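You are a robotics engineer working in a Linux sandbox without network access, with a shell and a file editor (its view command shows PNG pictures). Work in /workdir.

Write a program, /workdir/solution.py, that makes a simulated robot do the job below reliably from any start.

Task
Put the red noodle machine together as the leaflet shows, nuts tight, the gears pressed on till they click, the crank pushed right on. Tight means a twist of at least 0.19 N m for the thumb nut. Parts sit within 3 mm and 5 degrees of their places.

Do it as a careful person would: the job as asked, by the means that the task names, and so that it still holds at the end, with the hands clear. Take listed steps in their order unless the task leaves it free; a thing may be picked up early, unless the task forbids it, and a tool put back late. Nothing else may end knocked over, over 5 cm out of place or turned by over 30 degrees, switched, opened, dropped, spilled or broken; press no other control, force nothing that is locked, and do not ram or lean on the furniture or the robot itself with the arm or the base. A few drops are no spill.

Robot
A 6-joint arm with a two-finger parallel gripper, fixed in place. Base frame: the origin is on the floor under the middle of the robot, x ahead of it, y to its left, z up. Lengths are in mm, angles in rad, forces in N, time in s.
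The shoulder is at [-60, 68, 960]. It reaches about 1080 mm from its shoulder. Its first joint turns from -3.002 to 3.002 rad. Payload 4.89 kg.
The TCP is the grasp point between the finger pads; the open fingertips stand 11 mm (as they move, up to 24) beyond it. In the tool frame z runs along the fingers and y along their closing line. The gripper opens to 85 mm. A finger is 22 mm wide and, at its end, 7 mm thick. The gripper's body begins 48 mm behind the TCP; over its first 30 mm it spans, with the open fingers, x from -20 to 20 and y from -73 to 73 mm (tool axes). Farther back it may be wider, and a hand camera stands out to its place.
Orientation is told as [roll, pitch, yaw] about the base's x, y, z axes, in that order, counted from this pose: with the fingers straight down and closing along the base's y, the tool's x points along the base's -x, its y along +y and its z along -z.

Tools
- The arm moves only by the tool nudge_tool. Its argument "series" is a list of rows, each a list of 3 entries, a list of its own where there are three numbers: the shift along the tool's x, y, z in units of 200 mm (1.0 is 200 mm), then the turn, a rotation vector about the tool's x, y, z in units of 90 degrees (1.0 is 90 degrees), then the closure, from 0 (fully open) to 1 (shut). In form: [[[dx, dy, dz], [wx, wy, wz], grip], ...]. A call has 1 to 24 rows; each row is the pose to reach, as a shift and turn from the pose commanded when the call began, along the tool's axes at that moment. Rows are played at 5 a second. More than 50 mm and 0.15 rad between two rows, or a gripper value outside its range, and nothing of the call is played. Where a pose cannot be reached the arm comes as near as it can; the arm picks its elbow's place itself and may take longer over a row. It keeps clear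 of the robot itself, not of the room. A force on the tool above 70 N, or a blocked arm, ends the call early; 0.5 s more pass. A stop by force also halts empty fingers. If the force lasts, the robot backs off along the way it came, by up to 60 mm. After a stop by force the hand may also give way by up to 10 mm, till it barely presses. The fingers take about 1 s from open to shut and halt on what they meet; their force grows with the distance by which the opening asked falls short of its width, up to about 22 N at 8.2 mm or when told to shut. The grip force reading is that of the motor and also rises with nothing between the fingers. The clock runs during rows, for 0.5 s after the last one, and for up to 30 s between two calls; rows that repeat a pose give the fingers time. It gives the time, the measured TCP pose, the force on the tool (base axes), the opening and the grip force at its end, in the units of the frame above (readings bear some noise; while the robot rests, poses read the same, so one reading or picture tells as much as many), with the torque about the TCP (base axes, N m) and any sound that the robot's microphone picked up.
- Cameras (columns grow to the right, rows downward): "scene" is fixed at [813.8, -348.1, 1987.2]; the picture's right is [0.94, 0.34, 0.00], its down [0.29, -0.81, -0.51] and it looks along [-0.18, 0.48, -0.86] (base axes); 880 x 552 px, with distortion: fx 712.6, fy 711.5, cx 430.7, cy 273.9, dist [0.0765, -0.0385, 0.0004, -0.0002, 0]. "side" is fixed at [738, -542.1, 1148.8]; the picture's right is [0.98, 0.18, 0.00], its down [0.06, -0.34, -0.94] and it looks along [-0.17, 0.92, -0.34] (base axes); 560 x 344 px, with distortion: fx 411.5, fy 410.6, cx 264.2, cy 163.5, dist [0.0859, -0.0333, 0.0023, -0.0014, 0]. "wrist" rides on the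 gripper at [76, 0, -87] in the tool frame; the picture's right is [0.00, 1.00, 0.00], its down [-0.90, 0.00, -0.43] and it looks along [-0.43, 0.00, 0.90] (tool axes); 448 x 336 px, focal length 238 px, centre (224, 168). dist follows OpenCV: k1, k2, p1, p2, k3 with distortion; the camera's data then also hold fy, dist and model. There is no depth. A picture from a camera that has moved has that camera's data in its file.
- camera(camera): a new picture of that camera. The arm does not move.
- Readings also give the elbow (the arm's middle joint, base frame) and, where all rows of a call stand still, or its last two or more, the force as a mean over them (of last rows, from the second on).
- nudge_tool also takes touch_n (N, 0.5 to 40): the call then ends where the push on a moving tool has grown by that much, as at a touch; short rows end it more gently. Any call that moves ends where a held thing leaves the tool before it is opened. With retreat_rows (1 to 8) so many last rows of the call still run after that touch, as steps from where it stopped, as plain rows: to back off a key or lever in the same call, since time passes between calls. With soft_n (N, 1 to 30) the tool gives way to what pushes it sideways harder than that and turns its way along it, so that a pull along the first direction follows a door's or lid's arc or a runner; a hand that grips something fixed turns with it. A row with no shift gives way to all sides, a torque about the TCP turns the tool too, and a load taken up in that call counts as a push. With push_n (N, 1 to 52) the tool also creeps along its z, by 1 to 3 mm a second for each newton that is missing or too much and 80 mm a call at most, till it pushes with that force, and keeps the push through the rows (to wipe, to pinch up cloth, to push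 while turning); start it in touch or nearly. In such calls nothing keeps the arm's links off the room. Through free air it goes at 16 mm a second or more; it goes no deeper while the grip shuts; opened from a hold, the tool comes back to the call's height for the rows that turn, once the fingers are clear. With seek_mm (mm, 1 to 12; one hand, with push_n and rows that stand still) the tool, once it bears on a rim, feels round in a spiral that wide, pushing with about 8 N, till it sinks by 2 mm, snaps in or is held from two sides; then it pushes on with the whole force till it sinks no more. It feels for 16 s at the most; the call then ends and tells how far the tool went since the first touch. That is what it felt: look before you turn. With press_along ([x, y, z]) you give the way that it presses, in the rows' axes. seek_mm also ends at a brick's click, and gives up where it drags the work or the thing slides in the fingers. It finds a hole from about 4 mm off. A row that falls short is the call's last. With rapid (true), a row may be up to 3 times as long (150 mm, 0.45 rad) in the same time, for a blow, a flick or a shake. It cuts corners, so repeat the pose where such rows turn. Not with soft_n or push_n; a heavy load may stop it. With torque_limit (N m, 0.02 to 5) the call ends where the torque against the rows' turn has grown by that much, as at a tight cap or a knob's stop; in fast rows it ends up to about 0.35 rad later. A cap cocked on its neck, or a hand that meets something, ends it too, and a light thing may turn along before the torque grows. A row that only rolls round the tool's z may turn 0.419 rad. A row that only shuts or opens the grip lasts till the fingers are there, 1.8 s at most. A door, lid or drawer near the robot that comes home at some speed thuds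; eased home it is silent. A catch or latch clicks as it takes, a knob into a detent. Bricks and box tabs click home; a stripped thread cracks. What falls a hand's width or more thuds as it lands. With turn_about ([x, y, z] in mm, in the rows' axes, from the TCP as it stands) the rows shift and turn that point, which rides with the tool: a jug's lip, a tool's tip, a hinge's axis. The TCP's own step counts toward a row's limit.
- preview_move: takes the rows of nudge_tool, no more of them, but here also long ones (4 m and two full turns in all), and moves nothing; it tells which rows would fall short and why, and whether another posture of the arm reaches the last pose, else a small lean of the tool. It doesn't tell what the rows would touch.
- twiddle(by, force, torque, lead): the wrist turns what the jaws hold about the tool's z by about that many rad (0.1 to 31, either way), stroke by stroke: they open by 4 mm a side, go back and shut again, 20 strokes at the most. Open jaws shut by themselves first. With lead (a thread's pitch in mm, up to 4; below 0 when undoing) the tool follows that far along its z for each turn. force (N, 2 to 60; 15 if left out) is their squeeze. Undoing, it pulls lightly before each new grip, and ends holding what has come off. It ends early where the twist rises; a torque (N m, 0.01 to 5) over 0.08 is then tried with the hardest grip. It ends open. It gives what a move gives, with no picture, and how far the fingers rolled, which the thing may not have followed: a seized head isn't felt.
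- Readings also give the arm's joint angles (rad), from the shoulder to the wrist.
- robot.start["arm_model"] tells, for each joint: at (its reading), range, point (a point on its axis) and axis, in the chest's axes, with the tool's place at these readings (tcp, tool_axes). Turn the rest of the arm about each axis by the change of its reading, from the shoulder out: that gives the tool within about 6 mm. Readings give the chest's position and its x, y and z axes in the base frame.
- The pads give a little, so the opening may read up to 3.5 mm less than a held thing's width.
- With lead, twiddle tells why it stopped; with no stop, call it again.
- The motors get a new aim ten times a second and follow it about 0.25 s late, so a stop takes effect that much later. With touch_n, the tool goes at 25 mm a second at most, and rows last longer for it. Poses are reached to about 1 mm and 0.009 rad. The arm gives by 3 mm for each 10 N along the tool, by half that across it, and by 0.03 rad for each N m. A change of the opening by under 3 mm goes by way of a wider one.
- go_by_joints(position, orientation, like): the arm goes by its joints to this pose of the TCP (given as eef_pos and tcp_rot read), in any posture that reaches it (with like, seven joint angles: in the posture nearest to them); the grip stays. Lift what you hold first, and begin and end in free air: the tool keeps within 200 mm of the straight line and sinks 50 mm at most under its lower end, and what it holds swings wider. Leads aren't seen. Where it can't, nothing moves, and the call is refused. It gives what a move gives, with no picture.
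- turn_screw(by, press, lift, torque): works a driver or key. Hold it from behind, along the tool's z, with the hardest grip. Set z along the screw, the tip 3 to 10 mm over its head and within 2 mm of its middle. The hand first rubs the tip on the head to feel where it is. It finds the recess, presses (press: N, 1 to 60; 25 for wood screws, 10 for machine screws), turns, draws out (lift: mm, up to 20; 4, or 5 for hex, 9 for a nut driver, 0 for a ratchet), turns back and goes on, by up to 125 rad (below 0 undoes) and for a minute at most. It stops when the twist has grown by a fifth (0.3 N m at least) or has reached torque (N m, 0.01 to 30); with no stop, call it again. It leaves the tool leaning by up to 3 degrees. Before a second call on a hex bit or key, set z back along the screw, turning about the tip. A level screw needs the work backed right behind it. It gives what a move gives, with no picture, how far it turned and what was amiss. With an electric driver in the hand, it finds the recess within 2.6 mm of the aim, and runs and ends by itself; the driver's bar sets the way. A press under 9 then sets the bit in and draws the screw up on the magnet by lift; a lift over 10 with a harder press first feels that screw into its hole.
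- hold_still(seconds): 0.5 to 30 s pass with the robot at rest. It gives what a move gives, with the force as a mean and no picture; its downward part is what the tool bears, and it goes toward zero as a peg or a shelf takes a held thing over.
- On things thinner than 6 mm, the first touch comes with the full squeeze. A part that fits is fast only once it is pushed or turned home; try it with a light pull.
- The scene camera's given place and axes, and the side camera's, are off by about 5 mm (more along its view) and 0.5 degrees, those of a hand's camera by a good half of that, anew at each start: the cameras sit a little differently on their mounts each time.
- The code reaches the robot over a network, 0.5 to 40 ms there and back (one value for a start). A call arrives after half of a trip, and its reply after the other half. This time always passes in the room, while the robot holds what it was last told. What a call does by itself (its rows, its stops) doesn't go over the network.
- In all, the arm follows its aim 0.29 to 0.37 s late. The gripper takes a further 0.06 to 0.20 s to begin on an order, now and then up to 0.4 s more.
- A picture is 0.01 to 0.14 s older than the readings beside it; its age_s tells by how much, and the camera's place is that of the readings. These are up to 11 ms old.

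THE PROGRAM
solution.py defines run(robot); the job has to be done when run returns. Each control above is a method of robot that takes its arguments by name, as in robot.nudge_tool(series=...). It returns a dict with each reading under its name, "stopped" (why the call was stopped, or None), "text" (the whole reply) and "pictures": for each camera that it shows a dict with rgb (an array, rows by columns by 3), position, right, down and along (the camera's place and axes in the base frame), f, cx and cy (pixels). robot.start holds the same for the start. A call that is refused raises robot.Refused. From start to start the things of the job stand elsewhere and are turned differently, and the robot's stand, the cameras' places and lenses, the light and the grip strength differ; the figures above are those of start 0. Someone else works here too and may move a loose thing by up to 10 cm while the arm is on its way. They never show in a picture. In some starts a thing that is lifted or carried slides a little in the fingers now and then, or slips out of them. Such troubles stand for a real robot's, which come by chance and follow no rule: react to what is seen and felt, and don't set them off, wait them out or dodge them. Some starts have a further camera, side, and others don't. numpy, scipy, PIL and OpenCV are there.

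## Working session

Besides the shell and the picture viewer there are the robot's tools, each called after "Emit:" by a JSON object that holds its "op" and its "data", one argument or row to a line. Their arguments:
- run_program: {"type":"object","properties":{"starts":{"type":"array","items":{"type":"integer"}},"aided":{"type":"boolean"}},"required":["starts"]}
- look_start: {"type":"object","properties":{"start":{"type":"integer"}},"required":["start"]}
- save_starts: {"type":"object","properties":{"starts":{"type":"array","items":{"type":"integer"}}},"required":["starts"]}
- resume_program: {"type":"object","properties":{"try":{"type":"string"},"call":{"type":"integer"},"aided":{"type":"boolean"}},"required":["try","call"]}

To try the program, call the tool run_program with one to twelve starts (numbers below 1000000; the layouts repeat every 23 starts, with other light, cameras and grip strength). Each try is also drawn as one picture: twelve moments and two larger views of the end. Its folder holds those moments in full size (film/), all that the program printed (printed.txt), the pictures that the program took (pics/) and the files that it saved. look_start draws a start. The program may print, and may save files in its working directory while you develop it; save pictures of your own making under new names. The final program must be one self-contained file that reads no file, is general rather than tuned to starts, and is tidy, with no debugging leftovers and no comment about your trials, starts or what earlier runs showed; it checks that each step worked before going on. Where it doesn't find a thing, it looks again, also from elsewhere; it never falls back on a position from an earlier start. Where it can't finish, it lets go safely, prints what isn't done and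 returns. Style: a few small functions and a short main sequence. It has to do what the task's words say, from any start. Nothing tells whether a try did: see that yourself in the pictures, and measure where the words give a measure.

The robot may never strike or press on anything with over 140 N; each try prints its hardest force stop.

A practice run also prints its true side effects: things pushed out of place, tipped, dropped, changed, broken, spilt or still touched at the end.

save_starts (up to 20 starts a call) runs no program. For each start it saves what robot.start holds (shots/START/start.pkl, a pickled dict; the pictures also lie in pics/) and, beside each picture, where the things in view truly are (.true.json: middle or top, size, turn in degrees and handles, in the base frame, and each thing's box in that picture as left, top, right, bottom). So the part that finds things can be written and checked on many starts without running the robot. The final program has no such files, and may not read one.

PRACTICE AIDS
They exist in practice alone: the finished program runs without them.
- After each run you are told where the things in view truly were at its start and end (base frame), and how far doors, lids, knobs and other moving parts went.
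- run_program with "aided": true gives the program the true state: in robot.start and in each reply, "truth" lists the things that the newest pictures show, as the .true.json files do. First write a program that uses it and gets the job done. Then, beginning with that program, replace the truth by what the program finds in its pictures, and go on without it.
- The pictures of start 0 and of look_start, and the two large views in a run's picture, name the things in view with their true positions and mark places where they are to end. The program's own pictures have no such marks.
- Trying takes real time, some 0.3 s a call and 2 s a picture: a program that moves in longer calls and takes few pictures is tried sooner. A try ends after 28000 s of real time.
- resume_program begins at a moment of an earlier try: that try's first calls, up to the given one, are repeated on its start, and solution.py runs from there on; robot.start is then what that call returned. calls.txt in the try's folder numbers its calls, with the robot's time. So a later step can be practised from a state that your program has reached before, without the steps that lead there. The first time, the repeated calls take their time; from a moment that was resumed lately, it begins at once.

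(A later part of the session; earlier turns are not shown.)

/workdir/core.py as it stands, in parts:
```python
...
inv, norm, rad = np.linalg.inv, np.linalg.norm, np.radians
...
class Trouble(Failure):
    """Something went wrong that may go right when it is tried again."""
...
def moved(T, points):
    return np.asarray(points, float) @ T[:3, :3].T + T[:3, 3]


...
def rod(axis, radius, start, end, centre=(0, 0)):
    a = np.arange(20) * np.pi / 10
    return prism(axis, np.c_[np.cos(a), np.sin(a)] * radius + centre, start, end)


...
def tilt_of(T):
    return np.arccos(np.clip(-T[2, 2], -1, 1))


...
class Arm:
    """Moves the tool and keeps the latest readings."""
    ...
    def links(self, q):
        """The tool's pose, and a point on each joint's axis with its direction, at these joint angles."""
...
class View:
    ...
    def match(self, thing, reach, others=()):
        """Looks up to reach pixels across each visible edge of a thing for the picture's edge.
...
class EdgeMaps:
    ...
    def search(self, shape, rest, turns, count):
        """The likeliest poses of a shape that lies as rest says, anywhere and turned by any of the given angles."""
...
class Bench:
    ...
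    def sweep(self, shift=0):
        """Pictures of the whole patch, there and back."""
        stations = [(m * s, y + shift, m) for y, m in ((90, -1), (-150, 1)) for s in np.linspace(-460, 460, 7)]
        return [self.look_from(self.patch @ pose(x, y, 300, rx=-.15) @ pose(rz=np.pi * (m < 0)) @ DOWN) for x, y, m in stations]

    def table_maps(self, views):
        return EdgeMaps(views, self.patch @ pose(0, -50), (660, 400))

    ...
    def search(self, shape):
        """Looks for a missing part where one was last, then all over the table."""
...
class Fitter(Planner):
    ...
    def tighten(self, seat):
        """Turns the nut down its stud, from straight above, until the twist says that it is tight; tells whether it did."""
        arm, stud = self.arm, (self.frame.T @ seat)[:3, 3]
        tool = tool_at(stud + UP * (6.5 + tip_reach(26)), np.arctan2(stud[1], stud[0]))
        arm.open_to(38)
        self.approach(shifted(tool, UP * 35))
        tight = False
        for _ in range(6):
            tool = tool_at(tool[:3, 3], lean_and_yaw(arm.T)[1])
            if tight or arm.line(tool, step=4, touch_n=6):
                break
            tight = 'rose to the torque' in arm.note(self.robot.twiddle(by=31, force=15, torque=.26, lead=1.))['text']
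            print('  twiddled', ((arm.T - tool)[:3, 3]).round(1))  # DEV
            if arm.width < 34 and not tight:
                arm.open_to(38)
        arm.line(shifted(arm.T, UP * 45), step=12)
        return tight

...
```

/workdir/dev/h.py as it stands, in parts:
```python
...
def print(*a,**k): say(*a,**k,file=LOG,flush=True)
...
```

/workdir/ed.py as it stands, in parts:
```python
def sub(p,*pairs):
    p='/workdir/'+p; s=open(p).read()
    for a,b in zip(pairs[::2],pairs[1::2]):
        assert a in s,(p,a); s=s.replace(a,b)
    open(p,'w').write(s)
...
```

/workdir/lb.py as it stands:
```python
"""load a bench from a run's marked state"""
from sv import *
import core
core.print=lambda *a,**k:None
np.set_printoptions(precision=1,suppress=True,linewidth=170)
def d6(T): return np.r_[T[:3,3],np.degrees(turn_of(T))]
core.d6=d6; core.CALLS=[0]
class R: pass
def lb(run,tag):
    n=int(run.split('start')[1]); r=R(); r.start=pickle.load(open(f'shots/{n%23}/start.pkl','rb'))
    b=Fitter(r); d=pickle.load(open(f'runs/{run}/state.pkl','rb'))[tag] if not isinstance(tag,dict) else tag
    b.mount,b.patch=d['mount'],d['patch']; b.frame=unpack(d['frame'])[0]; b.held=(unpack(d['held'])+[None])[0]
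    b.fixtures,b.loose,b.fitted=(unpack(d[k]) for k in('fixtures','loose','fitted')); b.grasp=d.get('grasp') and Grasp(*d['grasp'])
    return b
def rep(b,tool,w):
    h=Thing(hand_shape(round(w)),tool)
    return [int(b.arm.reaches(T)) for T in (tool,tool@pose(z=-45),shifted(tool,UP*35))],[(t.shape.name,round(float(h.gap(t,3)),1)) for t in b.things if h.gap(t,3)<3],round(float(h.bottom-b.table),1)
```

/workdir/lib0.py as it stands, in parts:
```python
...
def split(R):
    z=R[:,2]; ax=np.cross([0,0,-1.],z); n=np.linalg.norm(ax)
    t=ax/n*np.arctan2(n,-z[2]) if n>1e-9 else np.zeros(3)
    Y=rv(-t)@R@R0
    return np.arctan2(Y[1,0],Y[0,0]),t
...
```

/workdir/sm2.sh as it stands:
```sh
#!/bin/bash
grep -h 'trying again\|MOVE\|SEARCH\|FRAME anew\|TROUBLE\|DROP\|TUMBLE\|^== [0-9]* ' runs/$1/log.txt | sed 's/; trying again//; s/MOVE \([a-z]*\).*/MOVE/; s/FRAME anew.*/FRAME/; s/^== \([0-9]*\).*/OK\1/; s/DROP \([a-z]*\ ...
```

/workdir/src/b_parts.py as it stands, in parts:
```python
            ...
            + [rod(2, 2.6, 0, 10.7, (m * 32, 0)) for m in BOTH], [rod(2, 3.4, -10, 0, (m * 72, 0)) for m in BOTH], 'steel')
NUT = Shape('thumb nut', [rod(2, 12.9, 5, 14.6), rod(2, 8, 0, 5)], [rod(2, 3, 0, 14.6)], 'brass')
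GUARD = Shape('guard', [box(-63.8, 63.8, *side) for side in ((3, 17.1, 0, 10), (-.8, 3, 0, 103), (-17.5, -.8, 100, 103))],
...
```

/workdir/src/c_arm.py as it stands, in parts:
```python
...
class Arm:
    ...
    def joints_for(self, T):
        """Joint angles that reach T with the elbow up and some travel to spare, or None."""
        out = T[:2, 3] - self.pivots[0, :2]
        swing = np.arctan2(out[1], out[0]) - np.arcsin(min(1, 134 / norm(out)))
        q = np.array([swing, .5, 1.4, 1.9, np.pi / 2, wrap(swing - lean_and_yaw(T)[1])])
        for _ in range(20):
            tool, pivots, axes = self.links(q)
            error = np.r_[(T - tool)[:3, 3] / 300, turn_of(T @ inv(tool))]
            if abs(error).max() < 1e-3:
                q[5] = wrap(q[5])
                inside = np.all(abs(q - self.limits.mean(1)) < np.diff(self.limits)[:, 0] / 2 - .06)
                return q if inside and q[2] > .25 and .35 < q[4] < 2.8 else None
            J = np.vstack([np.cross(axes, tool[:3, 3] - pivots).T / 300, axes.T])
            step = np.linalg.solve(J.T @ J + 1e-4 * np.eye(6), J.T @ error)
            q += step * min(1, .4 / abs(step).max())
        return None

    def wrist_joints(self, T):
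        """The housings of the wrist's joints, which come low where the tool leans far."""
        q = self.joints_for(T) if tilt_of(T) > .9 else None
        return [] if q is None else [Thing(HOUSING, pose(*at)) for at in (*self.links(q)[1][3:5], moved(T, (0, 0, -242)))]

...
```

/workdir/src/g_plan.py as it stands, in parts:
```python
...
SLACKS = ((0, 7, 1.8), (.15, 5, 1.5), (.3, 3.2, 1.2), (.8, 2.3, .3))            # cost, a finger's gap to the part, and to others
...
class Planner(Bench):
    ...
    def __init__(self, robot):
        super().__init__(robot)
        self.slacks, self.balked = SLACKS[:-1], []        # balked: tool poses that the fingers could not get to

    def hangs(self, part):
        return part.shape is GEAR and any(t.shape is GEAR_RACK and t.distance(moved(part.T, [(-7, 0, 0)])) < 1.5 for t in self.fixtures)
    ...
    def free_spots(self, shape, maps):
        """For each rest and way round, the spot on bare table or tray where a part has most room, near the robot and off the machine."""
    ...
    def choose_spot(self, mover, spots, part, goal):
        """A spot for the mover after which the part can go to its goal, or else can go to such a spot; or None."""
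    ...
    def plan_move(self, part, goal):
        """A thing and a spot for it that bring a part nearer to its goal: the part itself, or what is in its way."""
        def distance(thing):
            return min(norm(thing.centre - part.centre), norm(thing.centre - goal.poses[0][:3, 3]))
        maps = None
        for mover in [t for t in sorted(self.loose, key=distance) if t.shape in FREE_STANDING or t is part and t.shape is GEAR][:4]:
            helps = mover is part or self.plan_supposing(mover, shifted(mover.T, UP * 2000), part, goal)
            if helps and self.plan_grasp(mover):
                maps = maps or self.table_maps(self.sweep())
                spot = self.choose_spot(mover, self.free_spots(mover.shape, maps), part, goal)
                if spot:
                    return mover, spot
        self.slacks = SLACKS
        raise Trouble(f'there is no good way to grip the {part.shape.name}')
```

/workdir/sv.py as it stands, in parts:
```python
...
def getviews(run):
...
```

View /workdir/v/a.png

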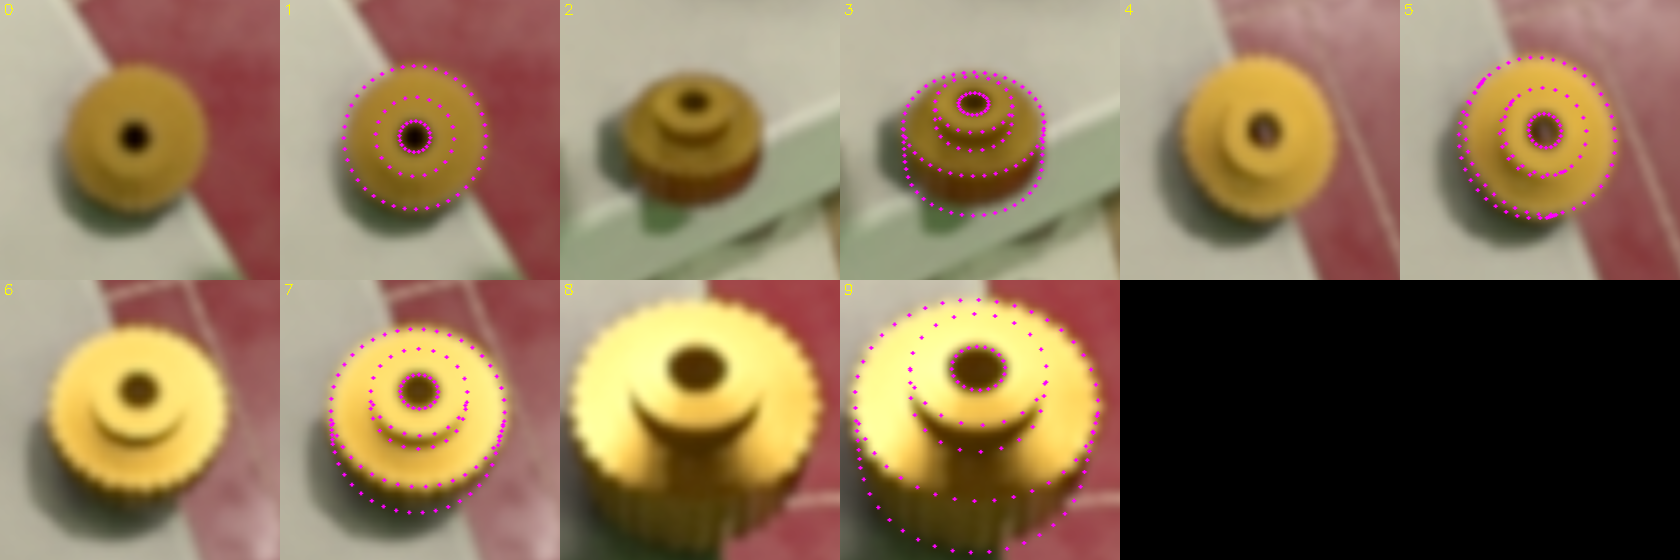

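```bash
cd /workdir; grep -n -v '      frame\|twiddle\|  home\|  pushed' runs/024_start39/log.txt | sed -n '1,200p' | awk '/DROP bar/{f=1} f' | cut -c1-190 | head -120
```

```text
55:  DROP bar 0 28 [-152.  109.  177.]
56:== 7d call 233 cpu 175
57:  SEARCH #260 bar None [-159.  111.   14.] up [ 0.   -0.88  0.48] 0.50 466 > 0.50 386
58:  MOVE bar [ 735.  111.  757.  -29.   70. -119.] [ 259.  604.  763.   -0.   -0. -105.]
59:   confirm bar [ 0.2 -0.3 -0.2] z 16.9 0.53 0.56 [-0.   0.1 -0. ]
60:  take bar tilt 20 cost 2.19 (69.2, 83.2)
61:   confirm bar [ 0.   0.1 -0.2] z 16.7 0.53 0.47 [0.1 0.  0. ]
62:   #319 held [ 0.  -0.   0.  -0.1 -0.   0. ] 36 [-0.5  0.   0.5 -0.1 -0.4  0.1] 41 w70.0
63:   #320 nudge_tool {} F [-0.4  0.3 -0.6] w 70.0 | out of reach, approached as far as the arm can: row 19 (row 19: the arm would meet the robot's body; short by 9.0 mm and 0.017 rad) 
64:   #323 held [ 0.  -0.1  0.  -0.  -0.   0.1] 54 [-0.2 -0.1  0.9 -0.  -2.   0. ] 75 w70.0
65:   #324 nudge_tool {'touch_n': 4} F [ 0.8 -0.3 -0.7] w 70.0 | out of reach, approached as far as the arm can: row 5 (row 5: the arm would meet the robot's body; short by 4.0 mm and 0.0 ra
66:   #325 nudge_tool {'touch_n': 4} F [-0.4  0.  -0.6] w 70.0 | out of reach, approached as far as the arm can: row 1 (row 1: the arm would meet the robot's body; short by 3.0 mm and 0.0 ra
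67:   #326 nudge_tool {'touch_n': 4} F [-0.3 -0.3 -0.7] w 70.0 | out of reach, approached as far as the arm can: row 1 (row 1: the arm would meet the robot's body; short by 3.0 mm and 0.0 ra
68:   confirm bar [1.2 5.  4. ] z 27.0 0.00 0.00 [ 0.1  0.1 -0. ]
69:the bar is not where it was; trying again
70:  SEARCH #371 bar None [394.  96.  22.] up [-0.04  1.    0.02] 0.59 580 > 0.41 403
71:  MOVE bar [356. 514. 761.  79.  46.  44.] [ 259.  604.  763.   -0.   -0. -105.]
72:   confirm bar [-0.5  0.7 -1.9] z 19.2 0.33 0.29 [ 0.2 -0.3  0. ]
73:  take bar tilt 13 cost 2.06 (69.2, 83.2)
74:   confirm bar [-1.2  0.7 -0.3] z 17.9 0.52 0.52 [-0.1 -0.   0. ]
75:the fingers did not close on the bar; trying again
76:  MOVE bar [354. 515. 757.  93.  54.  39.] [224. 597. 747.  76. -58. -58.]
77:   confirm bar [ 1.   2.3 -1.2] z 16.7 0.29 0.34 [0.3 0.4 0. ]
78:  take bar tilt 14 cost 0.40 (23, 37)
79:   #484 nudge_tool {'touch_n': 6} F [0.1 0.2 1. ] w 37.3 |  stopped in row 4: 
80:the fingers met something at the bar; trying again
81:  MOVE bar [355. 517. 756.  94.  50.  35.] [224. 611. 747.  76. -58. -58.]
82:   confirm bar [-0.2 -0.2 -0.2] z 16.6 0.25 0.29 [ 0.3  0.4 -0. ]
83:  take bar tilt 14 cost 0.74 (23, 37)
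84:   confirm bar [ 0.1 -0.4 -0.1] z 16.7 0.23 0.27 [ 0.2 -0.2 -0. ]
85:the fingers did not close on the bar; trying again
86:  MOVE bar [355. 517. 756.  92.  50.  35.] [224. 611. 747.  76. -58. -58.]
87:   confirm bar [ 4.4  8.6 -6.9] z 11.0 0.30 0.35 [1.2 1.6 0. ]
88:  take bar tilt 0 cost 0.97 (10, 16.4)
89:   #599 nudge_tool {'touch_n': 6} F [ 0.9 -0.5  0.1] w 16.0 |  stopped in row 4: 
90:the fingers met something at the bar; trying again
91:  MOVE bar [359. 525. 751.  84.  39.  39.] [224. 611. 747.  76. -58. -58.]
92:   confirm bar [ 1.8 -0.2 -0. ] z 11.0 0.30 0.30 [ 0.5  0.7 -0. ]
93:  take bar tilt 0 cost 0.97 (10, 16.4)
94:   #655 nudge_tool {'touch_n': 6} F [0.4 0.2 1. ] w 16.6 |  stopped in row 4: 
95:the fingers met something at the bar; trying again
96:  MOVE bar [361. 525. 751.  84.  39.  39.] [224. 611. 747.  76. -58. -58.]
97:   confirm bar [ 1.8 -0.7  0. ] z 11.0 0.30 0.28 [ 0.7  1.2 -0. ]
98:  take bar tilt 0 cost 0.65 (23, 33)
99:   #711 nudge_tool {'touch_n': 6} F [-0.2  0.3  0.6] w 32.8 |  stopped in row 5: 
100:the fingers met something at the bar; trying again
101:  MOVE bar [363. 524. 751.  84.  39.  39.] [224. 611. 747.  76. -58. -58.]
102:   confirm bar [3.3 1.  0. ] z 11.0 0.23 0.25 [ 1.9  2.4 -0. ]
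103:the bar is not where it was; trying again
104:TROUBLE 7 the bar could not be put in
105:   confirm thumb nut [-0.5  0.4 -1.1] z 0.0 0.70 0.67 [-0. -0.  0.]
106:  take thumb nut tilt 0 cost 0.00 (25.8, 39.8)
107:   confirm thumb nut [-0.1 -0.   0. ] z 0.0 0.63 0.60 [-0.3  0.   0. ]
108:   #783 held [-0.1 -0.1 -0.  -0.   0.  -0. ] 16 [-0.5 -0.1  0.2 -0.  -0.3 -0. ] 22 w26.2
109:   #786 nudge_tool {} F [ 0.5 -0.1  0.4] w 49.9 | mean force: [-0.09, 0.12, -0.08]  heard: thud
110:  TUMBLE thumb nut [-396. -126.  130.]
111:== 8d call 788 cpu 461
112:  SEARCH #815 thumb nut None [-329.  -30.   17.] up [ 1. -0.  0.] 0.50 69 > 0.47 40
113:there is no good way to grip the thumb nut; trying again
114:there is no good way to grip the thumb nut; trying again
115:there is no good way to grip the thumb nut; trying again
116:there is no good way to grip the thumb nut; trying again
117:there is no good way to grip the thumb nut; trying again
118:there is no good way to grip the thumb nut; trying again
119:there is no good way to grip the thumb nut; trying again
120:there is no good way to grip the thumb nut; trying again
121:TROUBLE 8 the thumb nut could not be put in
122:   confirm gear [ 0.5 -0.1  1.2] z 26.7 0.45 0.46 [-0.1 -0.1 -0. ]
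123:  take gear tilt 2 cost 0.03 (18, 32)
124:   confirm gear [-0.3  0.4 -1.8] z 25.0 0.37 0.40 [-0.   0.1 -0. ]
125:   #849 held [-0. -0. -0.  0.  0. -0.] 7 [-0.6 -0.   0.3  0.  -0.3 -0. ] 15 w18.2
126:  DROP gear 0 18 [-258.  -60.  179.]
127:== 12d call 852 cpu 523
128:  SEARCH #879 gear None [-291.  -64.   14.] up [1.   0.03 0.02] 0.61 216 > 0.62 173
129:   confirm gear [ 0.  -0.4 -0.1] z 8.1 0.30 0.54 [0.  0.1 0. ]
130:  take gear tilt 50 cost 1.67 (18, 32)
131:   #888 nudge_tool {} F [-0.6  0.5  0.4] w 31.6 |  the forearm leant on something, up to 34 N stops so far: 1 stopped in row 6: the arm was blocked (forearm on something outside); the co
132:the arm was stopped on its way; trying again
133:   confirm gear [ 0.1 -0.  -0. ] z 8.1 0.54 0.64 [-0.  0. -0.]
134:  take gear tilt 50 cost 1.67 (18, 32)
135:   confirm gear [0.  0.2 0. ] z 8.1 0.51 0.42 [0.  0.2 0. ]
136:   #906 nudge_tool {} F [ 0.9  0.  -0.9] w 0.2 |  stops so far: 1 stopped in row 6: the held thing left the tool; the commanded pose is now the measured one
137:the part slipped out of the fingers; trying again
138:  SEARCH #936 gear None [-297.  -61.   14.] up [ 1.  0. -0.] 0.63 225 > 0.62 183
139:   confirm gear [0.6 0.  0. ] z 8.1 0.43 0.58 [-0.1  0.2 -0. ]
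140:  take gear tilt 50 cost 1.82 (18, 28)
141:   #947 nudge_tool {'touch_n': 6} F [-0.4  0.9 -1. ] w 27.9 |  the forearm leant on something, up to 88 N hardest press of base, trunk or arm so far: 87 N stops so far: 2 stopped in row 
142:the fingers met something at the gear; trying again
143:   confirm gear [-0.2  0.2  0. ] z 8.1 0.39 0.56 [-0.1  0.1  0. ]
144:  take gear tilt 50 cost 2.42 (18, 28)
145:   #961 nudge_tool {'touch_n': 6} F [ 0.2 -0.3  0.1] w 28.5 |  the forearm leant on something, up to 80 N hardest press of base, trunk or arm so far: 87 N stops so far: 3 stopped in row 
146:the fingers met something at the gear; trying again
147:   confirm gear [ 0.1 -0.9 -0. ] z 8.1 0.41 0.62 [ 0.2  0.4 -0. ]
148:  take gear tilt 50 cost 3.17 (18, 24.4)
149:   #973 nudge_tool {} F [0.3 0.1 0.1] w 24.1 |  the forearm leant on something, up to 21 N hardest press of base, trunk or arm so far: 87 N stops so far: 4 stopped in row 8: the arm was 
150:the arm was stopped on its way; trying again
151:   confirm gear [ 0.   0.6 -0. ] z 8.1 0.46 0.53 [-0.2  0.2 -0. ]
152:  take gear tilt 50 cost 3.02 (18, 28)
153:   #986 nudge_tool {'touch_n': 6} F [ 0.2  0.2 -0.2] w 28.0 |  the forearm leant on something, up to 82 N hardest press of base, trunk or arm so far: 87 N stops so far: 5 stopped in row 
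154:the fingers met something at the gear; trying again
155:   confirm gear [-0.2 -0.4 -0. ] z 8.1 0.58 0.61 [ 0.1 -0.  -0. ]
156:  take gear tilt 50 cost 3.77 (18, 24.4)
157:   #998 nudge_tool {} F [0.5 0.7 0.2] w 24.3 |  the forearm leant on something, up to 48 N hardest press of base, trunk or arm so far: 87 N stops so far: 6 stopped in row 8: the arm was 
158:the arm was stopped on its way; trying again
159:   confirm gear [ 0.1  0.2 -0. ] z 8.1 0.49 0.65 [ 0.   0.1 -0. ]
160:  take gear tilt 50 cost 3.77 (18, 24.4)
161:   #1010 nudge_tool {} F [-0.2  0.7  0.5] w 24.6 |  the forearm leant on something, up to 22 N hardest press of base, trunk or arm so far: 87 N stops so far: 7 stopped in row 6: the arm 
162:the arm was stopped on its way; trying again
163:TROUBLE 12 the gear could not be put in
164:   confirm gear [ 3.2 -2.4 -0.5] z 25.0 0.57 0.58 [-0.  -0.1 -0. ]
165:  take gear tilt 0 cost 0.15 (18, 28)
166:   confirm gear [-0.1 -0.1  0. ] z 25.0 0.52 0.43 [-0.1 -0.  -0. ]
167:   #1030 held [-0.  0. -0. -0.  0.  0.] -15 [-0.7  0.  -0.1 -0.   0.4  0. ] 15 w17.7
168:   #1033 nudge_tool {} F [-0.3  0.7  1. ] w 50.3 | mean force: [-0.1, -0.03, -0.12]  heard: thud hardest press of base, trunk or arm so far: 87 N stops so far: 7
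169:  TUMBLE gear [-257. -104.  230.]
170:== 13d call 1035 cpu 665
171:  SEARCH #1062 gear None [-267. -115.   14.] up [ 1.  0. -0.] 0.63 233 > 0.58 160
172:   confirm gear [0.3 0.  0. ] z 8.1 0.35 0.49 [-0.   0.1 -0. ]
173:  take gear tilt 50 cost 1.67 (18, 32)
174:   confirm gear [-0.1  0.   0. ] z 8.1 0.38 0.38 [-0.1  0.   0. ]
```

```bash
cd /workdir; grep -v '      frame\|twiddle\|  home\|  pushed' runs/024_start37/log.txt | awk '/DROP bar/{f=1} f' | cut -c1-170 | head -32; grep -h 'twiddled\|^== [0-9]* ' runs/022_start41/log.txt | tr -s ' ' | tr '\n' '|' | sed 's/twiddled//g' | cut -c1-1500; cat t49.py
```

```text
  DROP bar 2 11 [-229.  -17.  211.]
== 7d call 229 cpu 113
  SEARCH #257 bar None [-283.  -17.   11.] up [-0.  1. -0.] 0.46 518 > 0.59 610
  MOVE bar [ 733. -392.  751.   90.   -0.   -0.] [617. 419. 747.  89. -16. -16.]
   confirm bar [ 0.2  0.  -0.1] z 11.0 0.53 0.58 [ 0.1 -0.  -0. ]
  take bar tilt 0 cost 0.15 (23, 37)
   confirm bar [ 0. -0.  0.] z 11.0 0.56 0.62 [ 0. -0.  0.]
   #317 held [ 0.  -0.7  0.   0.   0.   0.2] 137 [-0.9 -0.9  2.1  0.1 -2.8 -0.1] 153 w24.4
   #321 held [ 0.  -0.1  0.   0.1  0.  -0.1] 179 [ 0.1 -0.1 -0.1  0.1  0.1 -0.1] 179 w24.4
there is no good way to grip the bar; trying again
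there is no good way to grip the bar; trying again
there is no good way to grip the bar; trying again
there is no good way to grip the bar; trying again
there is no good way to grip the bar; trying again
there is no good way to grip the bar; trying again
there is no good way to grip the bar; trying again
there is no good way to grip the bar; trying again
TROUBLE 7 the bar could not be put in
   confirm thumb nut [ 0.1 -0.5 -0.6] z 0.0 0.66 0.72 [ 0.  -0.1 -0. ]
  take thumb nut tilt 0 cost 0.00 (25.8, 39.8)
   confirm thumb nut [ 0.1 -0.1  0. ] z 0.0 0.62 0.58 [ 0.  -0.1  0. ]
   #712 held [-0.  -0.1 -0.  -0.  -0.  -0. ] 18 [-0.1 -0.1 -0.1 -0.  -0.3 -0. ] 19 w26.2
   #714 nudge_tool {} F [ 0.3 -0.6 -0.1] w 50.4 | mean force: [0.12, -0.12, -0.29]  heard: thud
  TUMBLE thumb nut [-402.  -53.  119.]
== 8d call 716 cpu 638
  SEARCH #743 thumb nut None [-420.  -59.   17.] up [ 1. -0. -0.] 0.51 66 > 0.49 61
  MOVE crank [ 802. -465.  754.   -0.    0.  -90.] [ 630. -358.  754.    0.    0.  -51.]
   confirm crank [-0.2 -0.1 -0.1] z 14.0 0.53 0.59 [-0. -0.  0.]
  take crank tilt 0 cost 0.03 (20, 34)
   confirm crank [-0.  0.  0.] z 14.0 0.55 0.63 [-0. -0.  0.]
   #804 held [-0.1 -0.1 -0.  -0.  -0.   0. ] 19 [-0.3 -0.1  0.  -0.  -0.3  0.1] 24 w20.1
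   #807 held [-0. -0. -0.  0. -0.  0.] 27 [-0.3 -0.   0.2  0.1 -0.3  0. ] 28 w20.1
== 0 call 63 cpu 86|== 1 call 95 cpu 88|== 2 call 129 cpu 89|== 3 call 162 cpu 93|== 4 call 195 cpu 96|== 5 call 227 cpu 99|== 6 call 260 cpu 101|== 7 call 292 cpu 104|== 8 call 324 cpu 107|  [ 0.1 0.1 -2.6]|  [-0.4 0.2 -1.4]|  [-0.2 0.2 -1.4]|  [-0. 0.7 -0.9]|  [-0.3 -0.1 -0. ]|== 9 call 368 cpu 110|  [-0.1 0.1 -2.9]|  [-0.6 0. -1.9]|  [ 0.2 0.3 -0.3]|  [-0.2 0.4 -0.9]|  [-0.7 0.1 -0.7]|  [-0.3 -0.4 -1.1]|  [-0.5 0.3 -1.3]|  [0.8 0.6 1. ]|  [-0.1 0.2 -1. ]|  [-0.4 0.3 -0.6]|== 10 call 427 cpu 113|  [ 0. 0.4 -2.4]|  [-0.7 0.3 -2.4]|  [-0.4 0.6 -0.3]|== 11 call 469 cpu 115|  [-1. 0.3 -2.2]|  [-0.4 0.1 -1.2]|  [-0.1 0.4 -1. ]|  [-0.3 -0.3 -0.7]|  [-0.2 0.2 -0.9]|  [ 0.2 -0.4 -0. ]|== 12 call 514 cpu 118|== 13 call 552 cpu 120|== 14 call 591 cpu 121|== 15 call 630 cpu 123|== 16 call 669 cpu 124|
"""planner test: fallen parts at a place on the table, with the machine built up to that step"""
from lb import *
import time
K={NUT:11,GEAR:14,GUARD:16,CRANK:18}
def tl(T): return int(np.degrees(tilt_of(T)))
def trial(r,sh,rank,rng):
    k=K[sh]; b=lb(r,k); V=getviews(r)[:14]
    for v in V: v.T=v.nominal@b.mount
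    b.sweep=lambda:V; b.loose=[t for t in b.loose if t.shape is not sh or (sh is GEAR and rng.random()<.5)]
    while True:
        T=b.patch@pose(rng.uniform(-420,-150),rng.uniform(-150,130),0,rz=rng.uniform(0,6.3))@(HANDLING[sh].rests+lying(sh,(1,-.36,0),(-1,.77,0),(0,-.4,.9),(-.7,.5,-.5)))[rank]; p=Thing(sh,T)
        if not any(t.shape is TRAY and t.distance(np.r_[p.centre[:2],b.table+2][None])<0 for t in b.fixtures): p.T=shifted(T,-4*UP)
        if all(p.gap(t,3)>(-1.5 if t.shape is TRAY else 2) for t in b.things): break
    b.loose.append(p); goal=b.seat_goal(*STEPS[k]); s=f'{r[9:]} {sh.name} r{rank}:'; t0=time.time(); b.slacks=SLACKS
    try:
      for _ in range(4):
        g=b.plan_grasp(p,goal)
        if g:
            T,short=b.placing(g.hold,g.width,goal,p); s+=f' GO w{g.width:.0f} c{g.cost:.1f} {tl(p.T@g.hold)}>{tl(T@g.hold)} s{short}'; break
        m,spot=b.plan_move(p,goal); g=b.plan_grasp(m,spot); T,_=b.placing(g.hold,g.width,spot,m)
        s+=f' [{m.shape.name[:5]} w{g.width:.0f} c{g.cost:.1f} {tl(m.T@g.hold)}>{tl(T@g.hold)} up{(spot.poses[0][2,:3]*10).round().astype(int).tolist()} lean{int(np.degrees(np.arccos(min(1,T[2,:3]@spot.poses[0][2,:3])))) if m.shape is GEAR and spot.poses[0][2,0]>.9 else ""}]'; m.T=spot.poses[0]
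    except Trouble as t: s+=' FAIL'
    print(s,'%ds'%(time.time()-t0),flush=True)
rng=np.random.default_rng(1)
for n in eval(sys.argv[1]):
    for sh,rank in eval(sys.argv[2]): trial(f'022_start{n}',sh,rank,rng)
```

```bash
cd /workdir; export OMP_NUM_THREADS=1 OPENBLAS_NUM_THREADS=1; cat lb.py; grep -l 'leant on' runs/*/log.txt; grep -h -o 'the [a-z ]* leant on something' runs/*/log.txt | sort | uniq -c; cat > t51.py <<'E'
from lb import *
import re
def recs(run):
    txt=open(f'runs/{run}/full.txt').read()
    for blk in re.split(r'\n(?=#\d+ )',txt):
        m=re.search(r'joint angles: (\[.*?\])',blk)
        if m: yield int(re.match(r'#(\d+)',blk)[1]),np.array(eval(m[1]))[Arm.JOINTS],'leant on' in blk,blk
for run in sys.argv[1:]:
    V=[v for v in getviews(run) if v.s and v.loose]; b=lb(run,0); out=[]
    for c,q,hit,blk in recs(run):
        v=min(V,key=lambda v:abs(v.call-c))
        if c<60: continue
        T,P,A=b.arm.links(q); things=[v.frame]+v.fitted+v.loose+v.fixtures
        if not hit and tilt_of(T)<.45: continue
        def d(p): 
            return min((norm(moved(t.T,t.shape.points)-p,axis=1).min(),t.shape.name) for t in things)
        out.append((c,hit,round(np.degrees(tilt_of(T))),[d(p) for p in (P[3],P[4],P[5])],[round(p[2]-740) for p in P[2:]]))
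    sel=[o for o in out if o[1]] or sorted(out,key=lambda o:min(x[0] for x in o[3][:2]))[:1]
    for c,hit,t,ds,z in sel: print(run,c,hit,t,[(round(a),n) for a,n in ds],z)
print(b.arm.pivots.round(),b.arm.axes.round(2),b.arm.home,b.arm.home_tool.round(2))
E
python3 t51.py 024_start39 024_start37 024_start26 $(ls runs | grep '^022')
```

```text
"""load a bench from a run's marked state"""
from sv import *
import core
core.print=lambda *a,**k:None
np.set_printoptions(precision=1,suppress=True,linewidth=170)
def d6(T): return np.r_[T[:3,3],np.degrees(turn_of(T))]
core.d6=d6; core.CALLS=[0]
class R: pass
def lb(run,tag):
    n=int(run.split('start')[1]); r=R(); r.start=pickle.load(open(f'shots/{n%23}/start.pkl','rb'))
    b=Fitter(r); d=pickle.load(open(f'runs/{run}/state.pkl','rb'))[tag] if not isinstance(tag,dict) else tag
    b.mount,b.patch=d['mount'],d['patch']; b.frame=unpack(d['frame'])[0]; b.held=(unpack(d['held'])+[None])[0]
    b.fixtures,b.loose,b.fitted=(unpack(d[k]) for k in('fixtures','loose','fitted')); b.grasp=d.get('grasp') and Grasp(*d['grasp'])
    return b
def rep(b,tool,w):
    h=Thing(hand_shape(round(w)),tool)
    return [int(b.arm.reaches(T)) for T in (tool,tool@pose(z=-45),shifted(tool,UP*35))],[(t.shape.name,round(float(h.gap(t,3)),1)) for t in b.things if h.gap(t,3)<3],round(float(h.bottom-b.table),1)
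runs/024_start39/log.txt
      7 the forearm leant on something
024_start39 888 True 50 [(80, 'frame'), (56, 'bar'), (60, 'frame')] [433, 171, 171, 171]
024_start39 889 True 50 [(80, 'frame'), (56, 'bar'), (59, 'frame')] [433, 171, 171, 170]
024_start39 901 True 50 [(86, 'bar'), (66, 'frame'), (88, 'bar')] [354, 184, 184, 142]
024_start39 902 True 50 [(88, 'bar'), (50, 'frame'), (94, 'bar')] [343, 171, 171, 133]
024_start39 903 True 50 [(88, 'bar'), (50, 'frame'), (94, 'bar')] [343, 171, 171, 132]
024_start39 905 True 50 [(87, 'bar'), (51, 'frame'), (93, 'bar')] [345, 171, 171, 133]
024_start39 946 True 50 [(79, 'bar'), (50, 'bar'), (68, 'bar')] [385, 162, 162, 147]
024_start39 947 True 51 [(82, 'bar'), (57, 'bar'), (69, 'bar')] [397, 171, 171, 157]
024_start39 960 True 50 [(79, 'bar'), (50, 'bar'), (67, 'bar')] [385, 161, 161, 144]
024_start39 961 True 50 [(84, 'bar'), (54, 'bar'), (70, 'bar')] [396, 170, 170, 155]
024_start39 973 True 50 [(78, 'frame'), (64, 'smooth roller'), (58, 'frame')] [421, 171, 171, 167]
024_start39 974 True 50 [(78, 'frame'), (63, 'smooth roller'), (57, 'frame')] [421, 171, 171, 166]
024_start39 975 True 50 [(90, 'frame'), (104, 'smooth roller'), (74, 'frame')] [453, 212, 212, 206]
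024_start39 985 True 50 [(78, 'bar'), (49, 'bar'), (67, 'bar')] [384, 160, 160, 143]
024_start39 986 True 50 [(85, 'bar'), (53, 'bar'), (71, 'bar')] [395, 169, 169, 154]
024_start39 998 True 51 [(83, 'bar'), (61, 'bar'), (64, 'frame')] [419, 172, 172, 168]
024_start39 999 True 51 [(83, 'bar'), (61, 'bar'), (64, 'frame')] [419, 171, 171, 167]
024_start39 1000 True 52 [(87, 'frame'), (97, 'smooth roller'), (73, 'frame')] [446, 205, 205, 202]
024_start39 1010 True 51 [(82, 'frame'), (67, 'bar'), (62, 'frame')] [425, 177, 177, 174]
024_start39 1011 True 50 [(81, 'frame'), (67, 'bar'), (61, 'frame')] [425, 177, 177, 172]
024_start39 1012 True 50 [(96, 'frame'), (109, 'bar'), (80, 'frame')] [458, 218, 218, 212]
024_start37 914 False 50 [(110, 'tray'), (64, 'frame'), (107, 'crank')] [453, 118, 118, 130]
024_start26 640 False 50 [(121, 'drive roller'), (59, 'bar'), (122, 'tray')] [356, 183, 183, 129]
022_start25 189 False 46 [(238, 'frame'), (209, 'frame'), (97, 'frame')] [509, 341, 341, 205]
022_start30 258 False 45 [(196, 'leaflet'), (197, 'leaflet'), (129, 'frame')] [415, 348, 348, 206]
022_start34 187 False 45 [(125, 'frame'), (171, 'frame'), (98, 'frame')] [536, 231, 231, 208]
022_start36 187 False 45 [(208, 'frame'), (196, 'frame'), (97, 'frame')] [463, 326, 326, 206]
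022_start37 193 False 45 [(254, 'thumb nut'), (169, 'frame'), (96, 'frame')] [582, 222, 222, 208]
022_start39 188 False 35 [(236, 'frame'), (233, 'frame'), (109, 'frame')] [455, 365, 365, 227]
022_start41 190 False 45 [(236, 'frame'), (178, 'frame'), (96, 'frame')] [594, 215, 215, 208]
022_start42 187 False 45 [(249, 'frame'), (200, 'frame'), (98, 'frame')] [480, 333, 333, 206]
022_start43 549 False 30 [(217, 'tray'), (138, 'guard'), (127, 'gear')] [510, 209, 209, 158]
022_start44 186 False 50 [(230, 'guard'), (191, 'frame'), (93, 'frame')] [476, 318, 317, 195]
022_start45 187 False 46 [(252, 'frame'), (199, 'frame'), (97, 'frame')] [602, 331, 331, 206]
022_start63 1136 False 45 [(146, 'tray'), (125, 'gear rack'), (109, 'gear rack')] [250, 151, 151, 132]
[[  60.   -0.  960.]
 [ 175.   77.  960.]
 [  59.   14. 1385.]
 [ 268. -298. 1272.]
 [ 374. -228. 1272.]
 [ 429. -311. 1172.]] [[ 0.   0.   1. ]
 [ 0.8  0.6  0. ]
 [ 0.8  0.6  0. ]
 [-0.8 -0.6  0. ]
 [-0.6  0.8 -0. ]
 [ 0.   0.  -1. ]] [-1.  -0.   1.9  1.9  1.6 -1. ] [[  -1.     0.     0.   429.4]
 [   0.     1.     0.  -310.7]
 [  -0.     0.    -1.  1029.7]
 [   0.     0.     0.     1. ]]
```

View /workdir/start0/pics/000_scene.png

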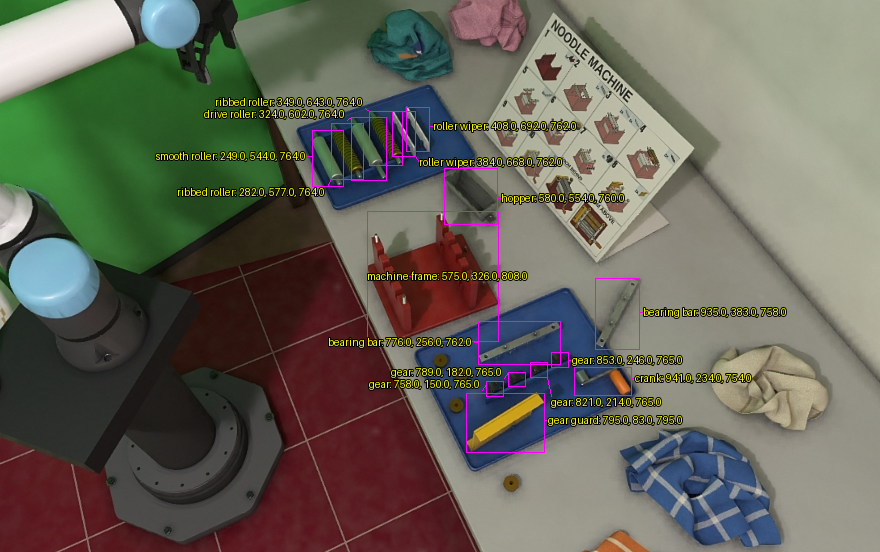

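```bash
cd /workdir; export OMP_NUM_THREADS=1 OPENBLAS_NUM_THREADS=1; cat > t52.py <<'E'
from lb import *
import re,glob
np.set_printoptions(precision=2)
for f in sorted(glob.glob('runs/02[024]*/full.txt')):
    run=f.split('/')[1]; txt=open(f).read(); n=0
    for blk in re.split(r'\n(?=#\d+ )',txt):
        if 'out of reach' in blk and n<2:
            n+=1; b=lb(run,0); q=np.array(eval(re.search(r'joint angles: (\[.*?\])',blk)[1]))[Arm.JOINTS]; T,P,A=b.arm.links(q)
            print(run,blk[:6],re.search(r'\(row \d+: ([^)]*)',blk)[1][:70],'q',q,'tilt',round(np.degrees(tilt_of(T))),T[:3,3].round(),P[3].round(),P[4].round())
print(b.arm.limits)
E
python3 t52.py; for s in 44 28 26 33; do echo "#### $s"; ./sm2.sh 024_start$s 1100; done
```

```text
022_start43 #761 n joint 6 at its end (1 is at the shoulder q [-0.01  0.44  1.62  2.02  2.08 -3.06] tilt 29 [677.  13. 946.] [ 586.    3. 1161.] [ 587.  130. 1161.]
022_start43 #762 n joint 6 at its end (1 is at the shoulder q [-0.01  0.43  1.63  2.03  2.05 -3.06] tilt 27 [675.  14. 940.] [ 583.   -0. 1158.] [ 585.  127. 1158.]
024_start39 #320 n the arm would meet the robot's body; short by 9.0 mm and 0.017 rad q [ 1.2   0.5   1.9   2.55  2.62 -1.67] tilt 61 [342. 517. 940.] [ 222.  439. 1044.] [ 104.  485. 1044.]
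024_start39 #324 n the arm would meet the robot's body; short by 4.0 mm and 0.0 rad q [ 1.23  0.64  1.9   2.63  2.64 -1.61] tilt 61 [329. 529. 873.] [212. 453. 980.] [ 92. 495. 980.]
024_start44 #1544  the arm would meet the robot's body; short by 41.0 mm and 0.0 rad q [-1.95  0.58  2.27  3.48  0.66 -0.82] tilt 61 [ 174. -598.  880.] [ -60. -325.  940.] [  58. -372.  940.]
024_start44 #1545  the arm would meet the robot's body; short by 12.0 mm and 0.017 rad q [-1.96  0.82  2.43  3.94  0.74 -0.62] tilt 59 [ 178. -534.  796.] [ -36. -251.  859.] [  82. -299.  859.]
[[-2.97  2.97]
 [-1.66  1.95]
 [ 0.03  2.86]
 [-1.15  4.76]
 [-2.97  2.97]
 [-3.05  3.05]]
#### 44
OK0|OK3| |DROP smooth| S#142 [136 17 17.] up [-0.04 -0.3 0.95] 0.63 322|OK4|OK7| |DROP bar| S#266 [-221 -15 12.] up [-0.01 1 0.02] 0.54 586| MOVE|OK8| |TUMBLE thumb| S#418 [-284 -78 7.] up [ 0 -0 1.] 0.59 83|TROUBLE 8 the thumb nut could not be put in| |DROP gear| S#644 [-247 -65 15.] up [1 0.06 0.04] 0.55 125| 8 NOGRIP|TROUBLE 12 the gear could not be put in| |TUMBLE gear| S#1060 [-282 -89 15.] up [-0.37 -0.05 0.93] 0.52 111| 8 NOGRIP|TROUBLE 13 the gear could not be put in| |DROP guard| S#1475 [-291 14 28.] up [0.01 0.89 0.45] 0.61 561| MOVE| 5 NOGRIP| MOVE|GONE| S#1917 [-518 86 9.] up [0 0.99 0.17] 0.65 610| 2 MOVE|the guard is not in its seat| S#2129 [ 7 -72 68.] up [-0 0.04 -1 ] 0.30 77| S#2142 [ 27 -123 31.] up [0.08 0.96 0.26] 0.15 -210| S#2242 [513 280 1.] up [ 0.03 -1 0 ] 0.15 -207|TROUBLE 16 no guard was found| |DROP crank| S#2334 [-360 -119 15.] up [-0.02 0.02 1 ] 0.51 208|OK19|

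#### 28
OK0|NOGRIP|OK3| |DROP smooth| S#145 [133 39 14.] up [ 0 -0 1.] 0.51 294|OK4|OK7| |DROP bar| S#259 [-185 -22 19.] up [-0 -0.86 0.51] 0.66 726| MOVE|OK8|TROUBLE 8 GONE| |DROP gear| S#422 [-236 -68 14.] up [ 1 -0 0.] 0.60 166| 8 NOGRIP|TROUBLE 12 the gear could not be put in| |TUMBLE gear| S#839 [-314 -124 14.] up [ 1 0 -0.] 0.62 178| 8 NOGRIP|TROUBLE 13 the gear could not be put in| |DROP guard| S#1255 [-258 45 31.] up [-0 0.86 0.51] 0.75 826| 2 MOVE|OK17| |DROP crank| S#1470 [-342 -86 29.] up [-0.03 -0.45 0.89] 0.58 279|OK19|

#### 26
OK0|NOGRIP|OK3| |DROP smooth| S#142 [193 48 27.] up [-0.2 0.12 0.97] 0.47 183|OK4|OK7| |DROP bar| S#253 [-177 -47 18.] up [ 0 -0.87 0.49] 0.58 569| MOVE|OK8| |TUMBLE thumb| S#405 [-395 -43 7.] up [-0.05 0.02 1 ] 0.67 102|TROUBLE 8 the thumb nut could not be put in| |DROP gear| S#627 [-294 -103 14.] up [ 1 -0.03 0.03] 0.53 122|OK13| |TUMBLE gear| S#726 [-363 -198 21.] up [-0.31 -0.07 0.95] 0.43 44| 8 NOGRIP|TROUBLE 13 the gear could not be put in| MOVE|TROUBLE 16 GONE|TROUBLE 18 GONE|

#### 33
OK0|NOGRIP|OK3| |DROP smooth| S#145 [302 158 9.] up [ 0 -0.03 1 ] 0.28 27| S#158 [164 98 39.] up [0.23 0.87 0.44] 0.16 -99| S#214 [330 225 41.] up [-0.03 -0.03 1 ] 0.28 -28| S#227 [319 -60 38.] up [-0 -0.06 1 ] 0.18 -10| S#284 [-509 230 54.] up [0 0.12 0.99] 0.14 -101| S#297 [309 -60 38.] up [-0 -0.05 1 ] 0.20 30| S#353 [305 157 9.] up [0 0.07 1 ] 0.26 36| S#366 [-239 -146 16.] up [ 0.01 -0.21 0.98] 0.39 79| 8 NOGRIP|TROUBLE 3 the smooth roller could not be put in|OK7|TROUBLE 7 NOGRIP| |TUMBLE thumb|TROUBLE 8 no thumb nut was found| |DROP gear| S#630 [-281 -64 14.] up [1 0 0.] 0.60 170|OK13| |TUMBLE gear| S#771 [ 274 -259 -13.] up [ 0.17 -0.17 0.97] 0.15 -18| S#871 [ 262 -238 6.] up [-0.52 0.03 0.85] 0.24 -2|TROUBLE 13 no gear was found| |DROP guard|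 S#918 [-269 59 31.] up [0.13 0.93 0.34] 0.70 702| 2 MOVE|OK17| |DROP crank| S#1133 [-300 -76 14.] up [-0 0 1.] 0.60 348|OK19|
```

```bash
cd /workdir; export OMP_NUM_THREADS=1 OPENBLAS_NUM_THREADS=1; cat ed.py
python3 - <<'E'
from ed import *
sub('src/b_parts.py',"[rod(2, 12.9, 5, 14.6), rod(2, 8, 0, 5)], [rod(2, 3, 0, 14.6)]","[rod(2, 12.9, 5, 14.8), rod(2, 6.8, 0, 5)], [rod(2, 2.8, 0, 14.8)]")
sub('src/c_arm.py',"if tilt_of(T) > .9 else None","if tilt_of(T) > .45 else None",
 "return q if inside and q[2] > .25 and .35 < q[4] < 2.8 else None",
 "unfolded = q[2] > .25 and .6 < q[4] < 2.5 and (tilt_of(T) < .7 or norm((pivots[3] - pivots[0])[:2]) > 330)\n                return q if inside and unfolded else None",
 "with the elbow up and some travel to spare, or None.","with the elbow up, some travel to spare and the hand off the robot, or None.")
sub('src/g_plan.py',"""        self.slacks, self.balked = SLACKS[:-1], []        # balked: tool poses that the fingers could not get to
""","""        self.slacks, self.balked = SLACKS[:-1], []        # balked: tool poses that the fingers could not get to
        self.spots = {}                                   # for each thing, where there is room to set it down
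""",
"""        maps = None
        for mover in""","""        maps = None
        for mover in""",
"""                maps = maps or self.table_maps(self.sweep())
                spot = self.choose_spot(mover, self.free_spots(mover.shape, maps), part, goal)
                if spot:
                    return mover, spot
        self.slacks = SLACKS
        raise Trouble(f'there is no good way to grip the {part.shape.name}')
""","""                if mover not in self.spots:
                    maps = maps or self.table_maps(self.sweep())
                    self.spots[mover] = self.free_spots(mover.shape, maps)
                spot = self.choose_spot(mover, self.spots[mover], part, goal)
                if spot:
                    self.spots = {mover: self.spots[mover]}
                    return mover, spot
        return None, None

    def give_way(self, part):
        \"\"\"Where there is no way to grip a part: first less room for the fingers must do, then the part is looked for anew.\"\"\"
        self.spots, self.impasses = {}, self.impasses + 1
        if self.impasses == 2:
            self.give_up(part)
        self.slacks = SLACKS
        raise (Trouble if self.impasses < 3 else Failure)(f'there is no good way to grip the {part.shape.name}')
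""")
E
grep -n "set_down\|self.slacks\|last_seen" src/*.py
```

```text
def sub(p,*pairs):
    p='/workdir/'+p; s=open(p).read()
    for a,b in zip(pairs[::2],pairs[1::2]):
        assert a in s,(p,a); s=s.replace(a,b)
    open(p,'w').write(s)
def between(p,a,b,new):
    p='/workdir/'+p; s=open(p).read(); i=s.index(a); j=s.index(b,i) if b else len(s); open(p,'w').write(s[:i]+new+s[j:])
src/f_bench.py:17:        self.frame = self.patch = self.held = self.last_seen = None      # held: in the tool's frame
src/f_bench.py:182:        for shift in [None] * (self.last_seen is not None) + list(SWEEP_SHIFTS):
src/f_bench.py:183:            maps = self.maps_round(self.last_seen) if shift is None else self.table_maps(self.sweep(shift))
src/f_bench.py:204:            self.last_seen = part.centre
src/g_plan.py:25:        self.slacks, self.balked = SLACKS[:-1], []        # balked: tool poses that the fingers could not get to
src/g_plan.py:53:            for cost, slack, margin in self.slacks:
src/g_plan.py:137:        self.slacks = SLACKS
src/h_job.py:91:    def set_down(self, T, rests_at):
src/h_job.py:112:            self.set_down(self.choose_placing(spot)[0], spot.poses[0])
src/h_job.py:229:            self.held, self.last_seen = None, arm.T[:3, 3]
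src/h_job.py:238:        inserted, self.slacks = False, SLACKS[:-1]
src/h_job.py:252:                    inserted, self.last_seen = False, moved(self.frame.T @ seat, shape.centre)
src/h_job.py:264:        self.set_down(*[self.source @ self.held.T] * 2)
```

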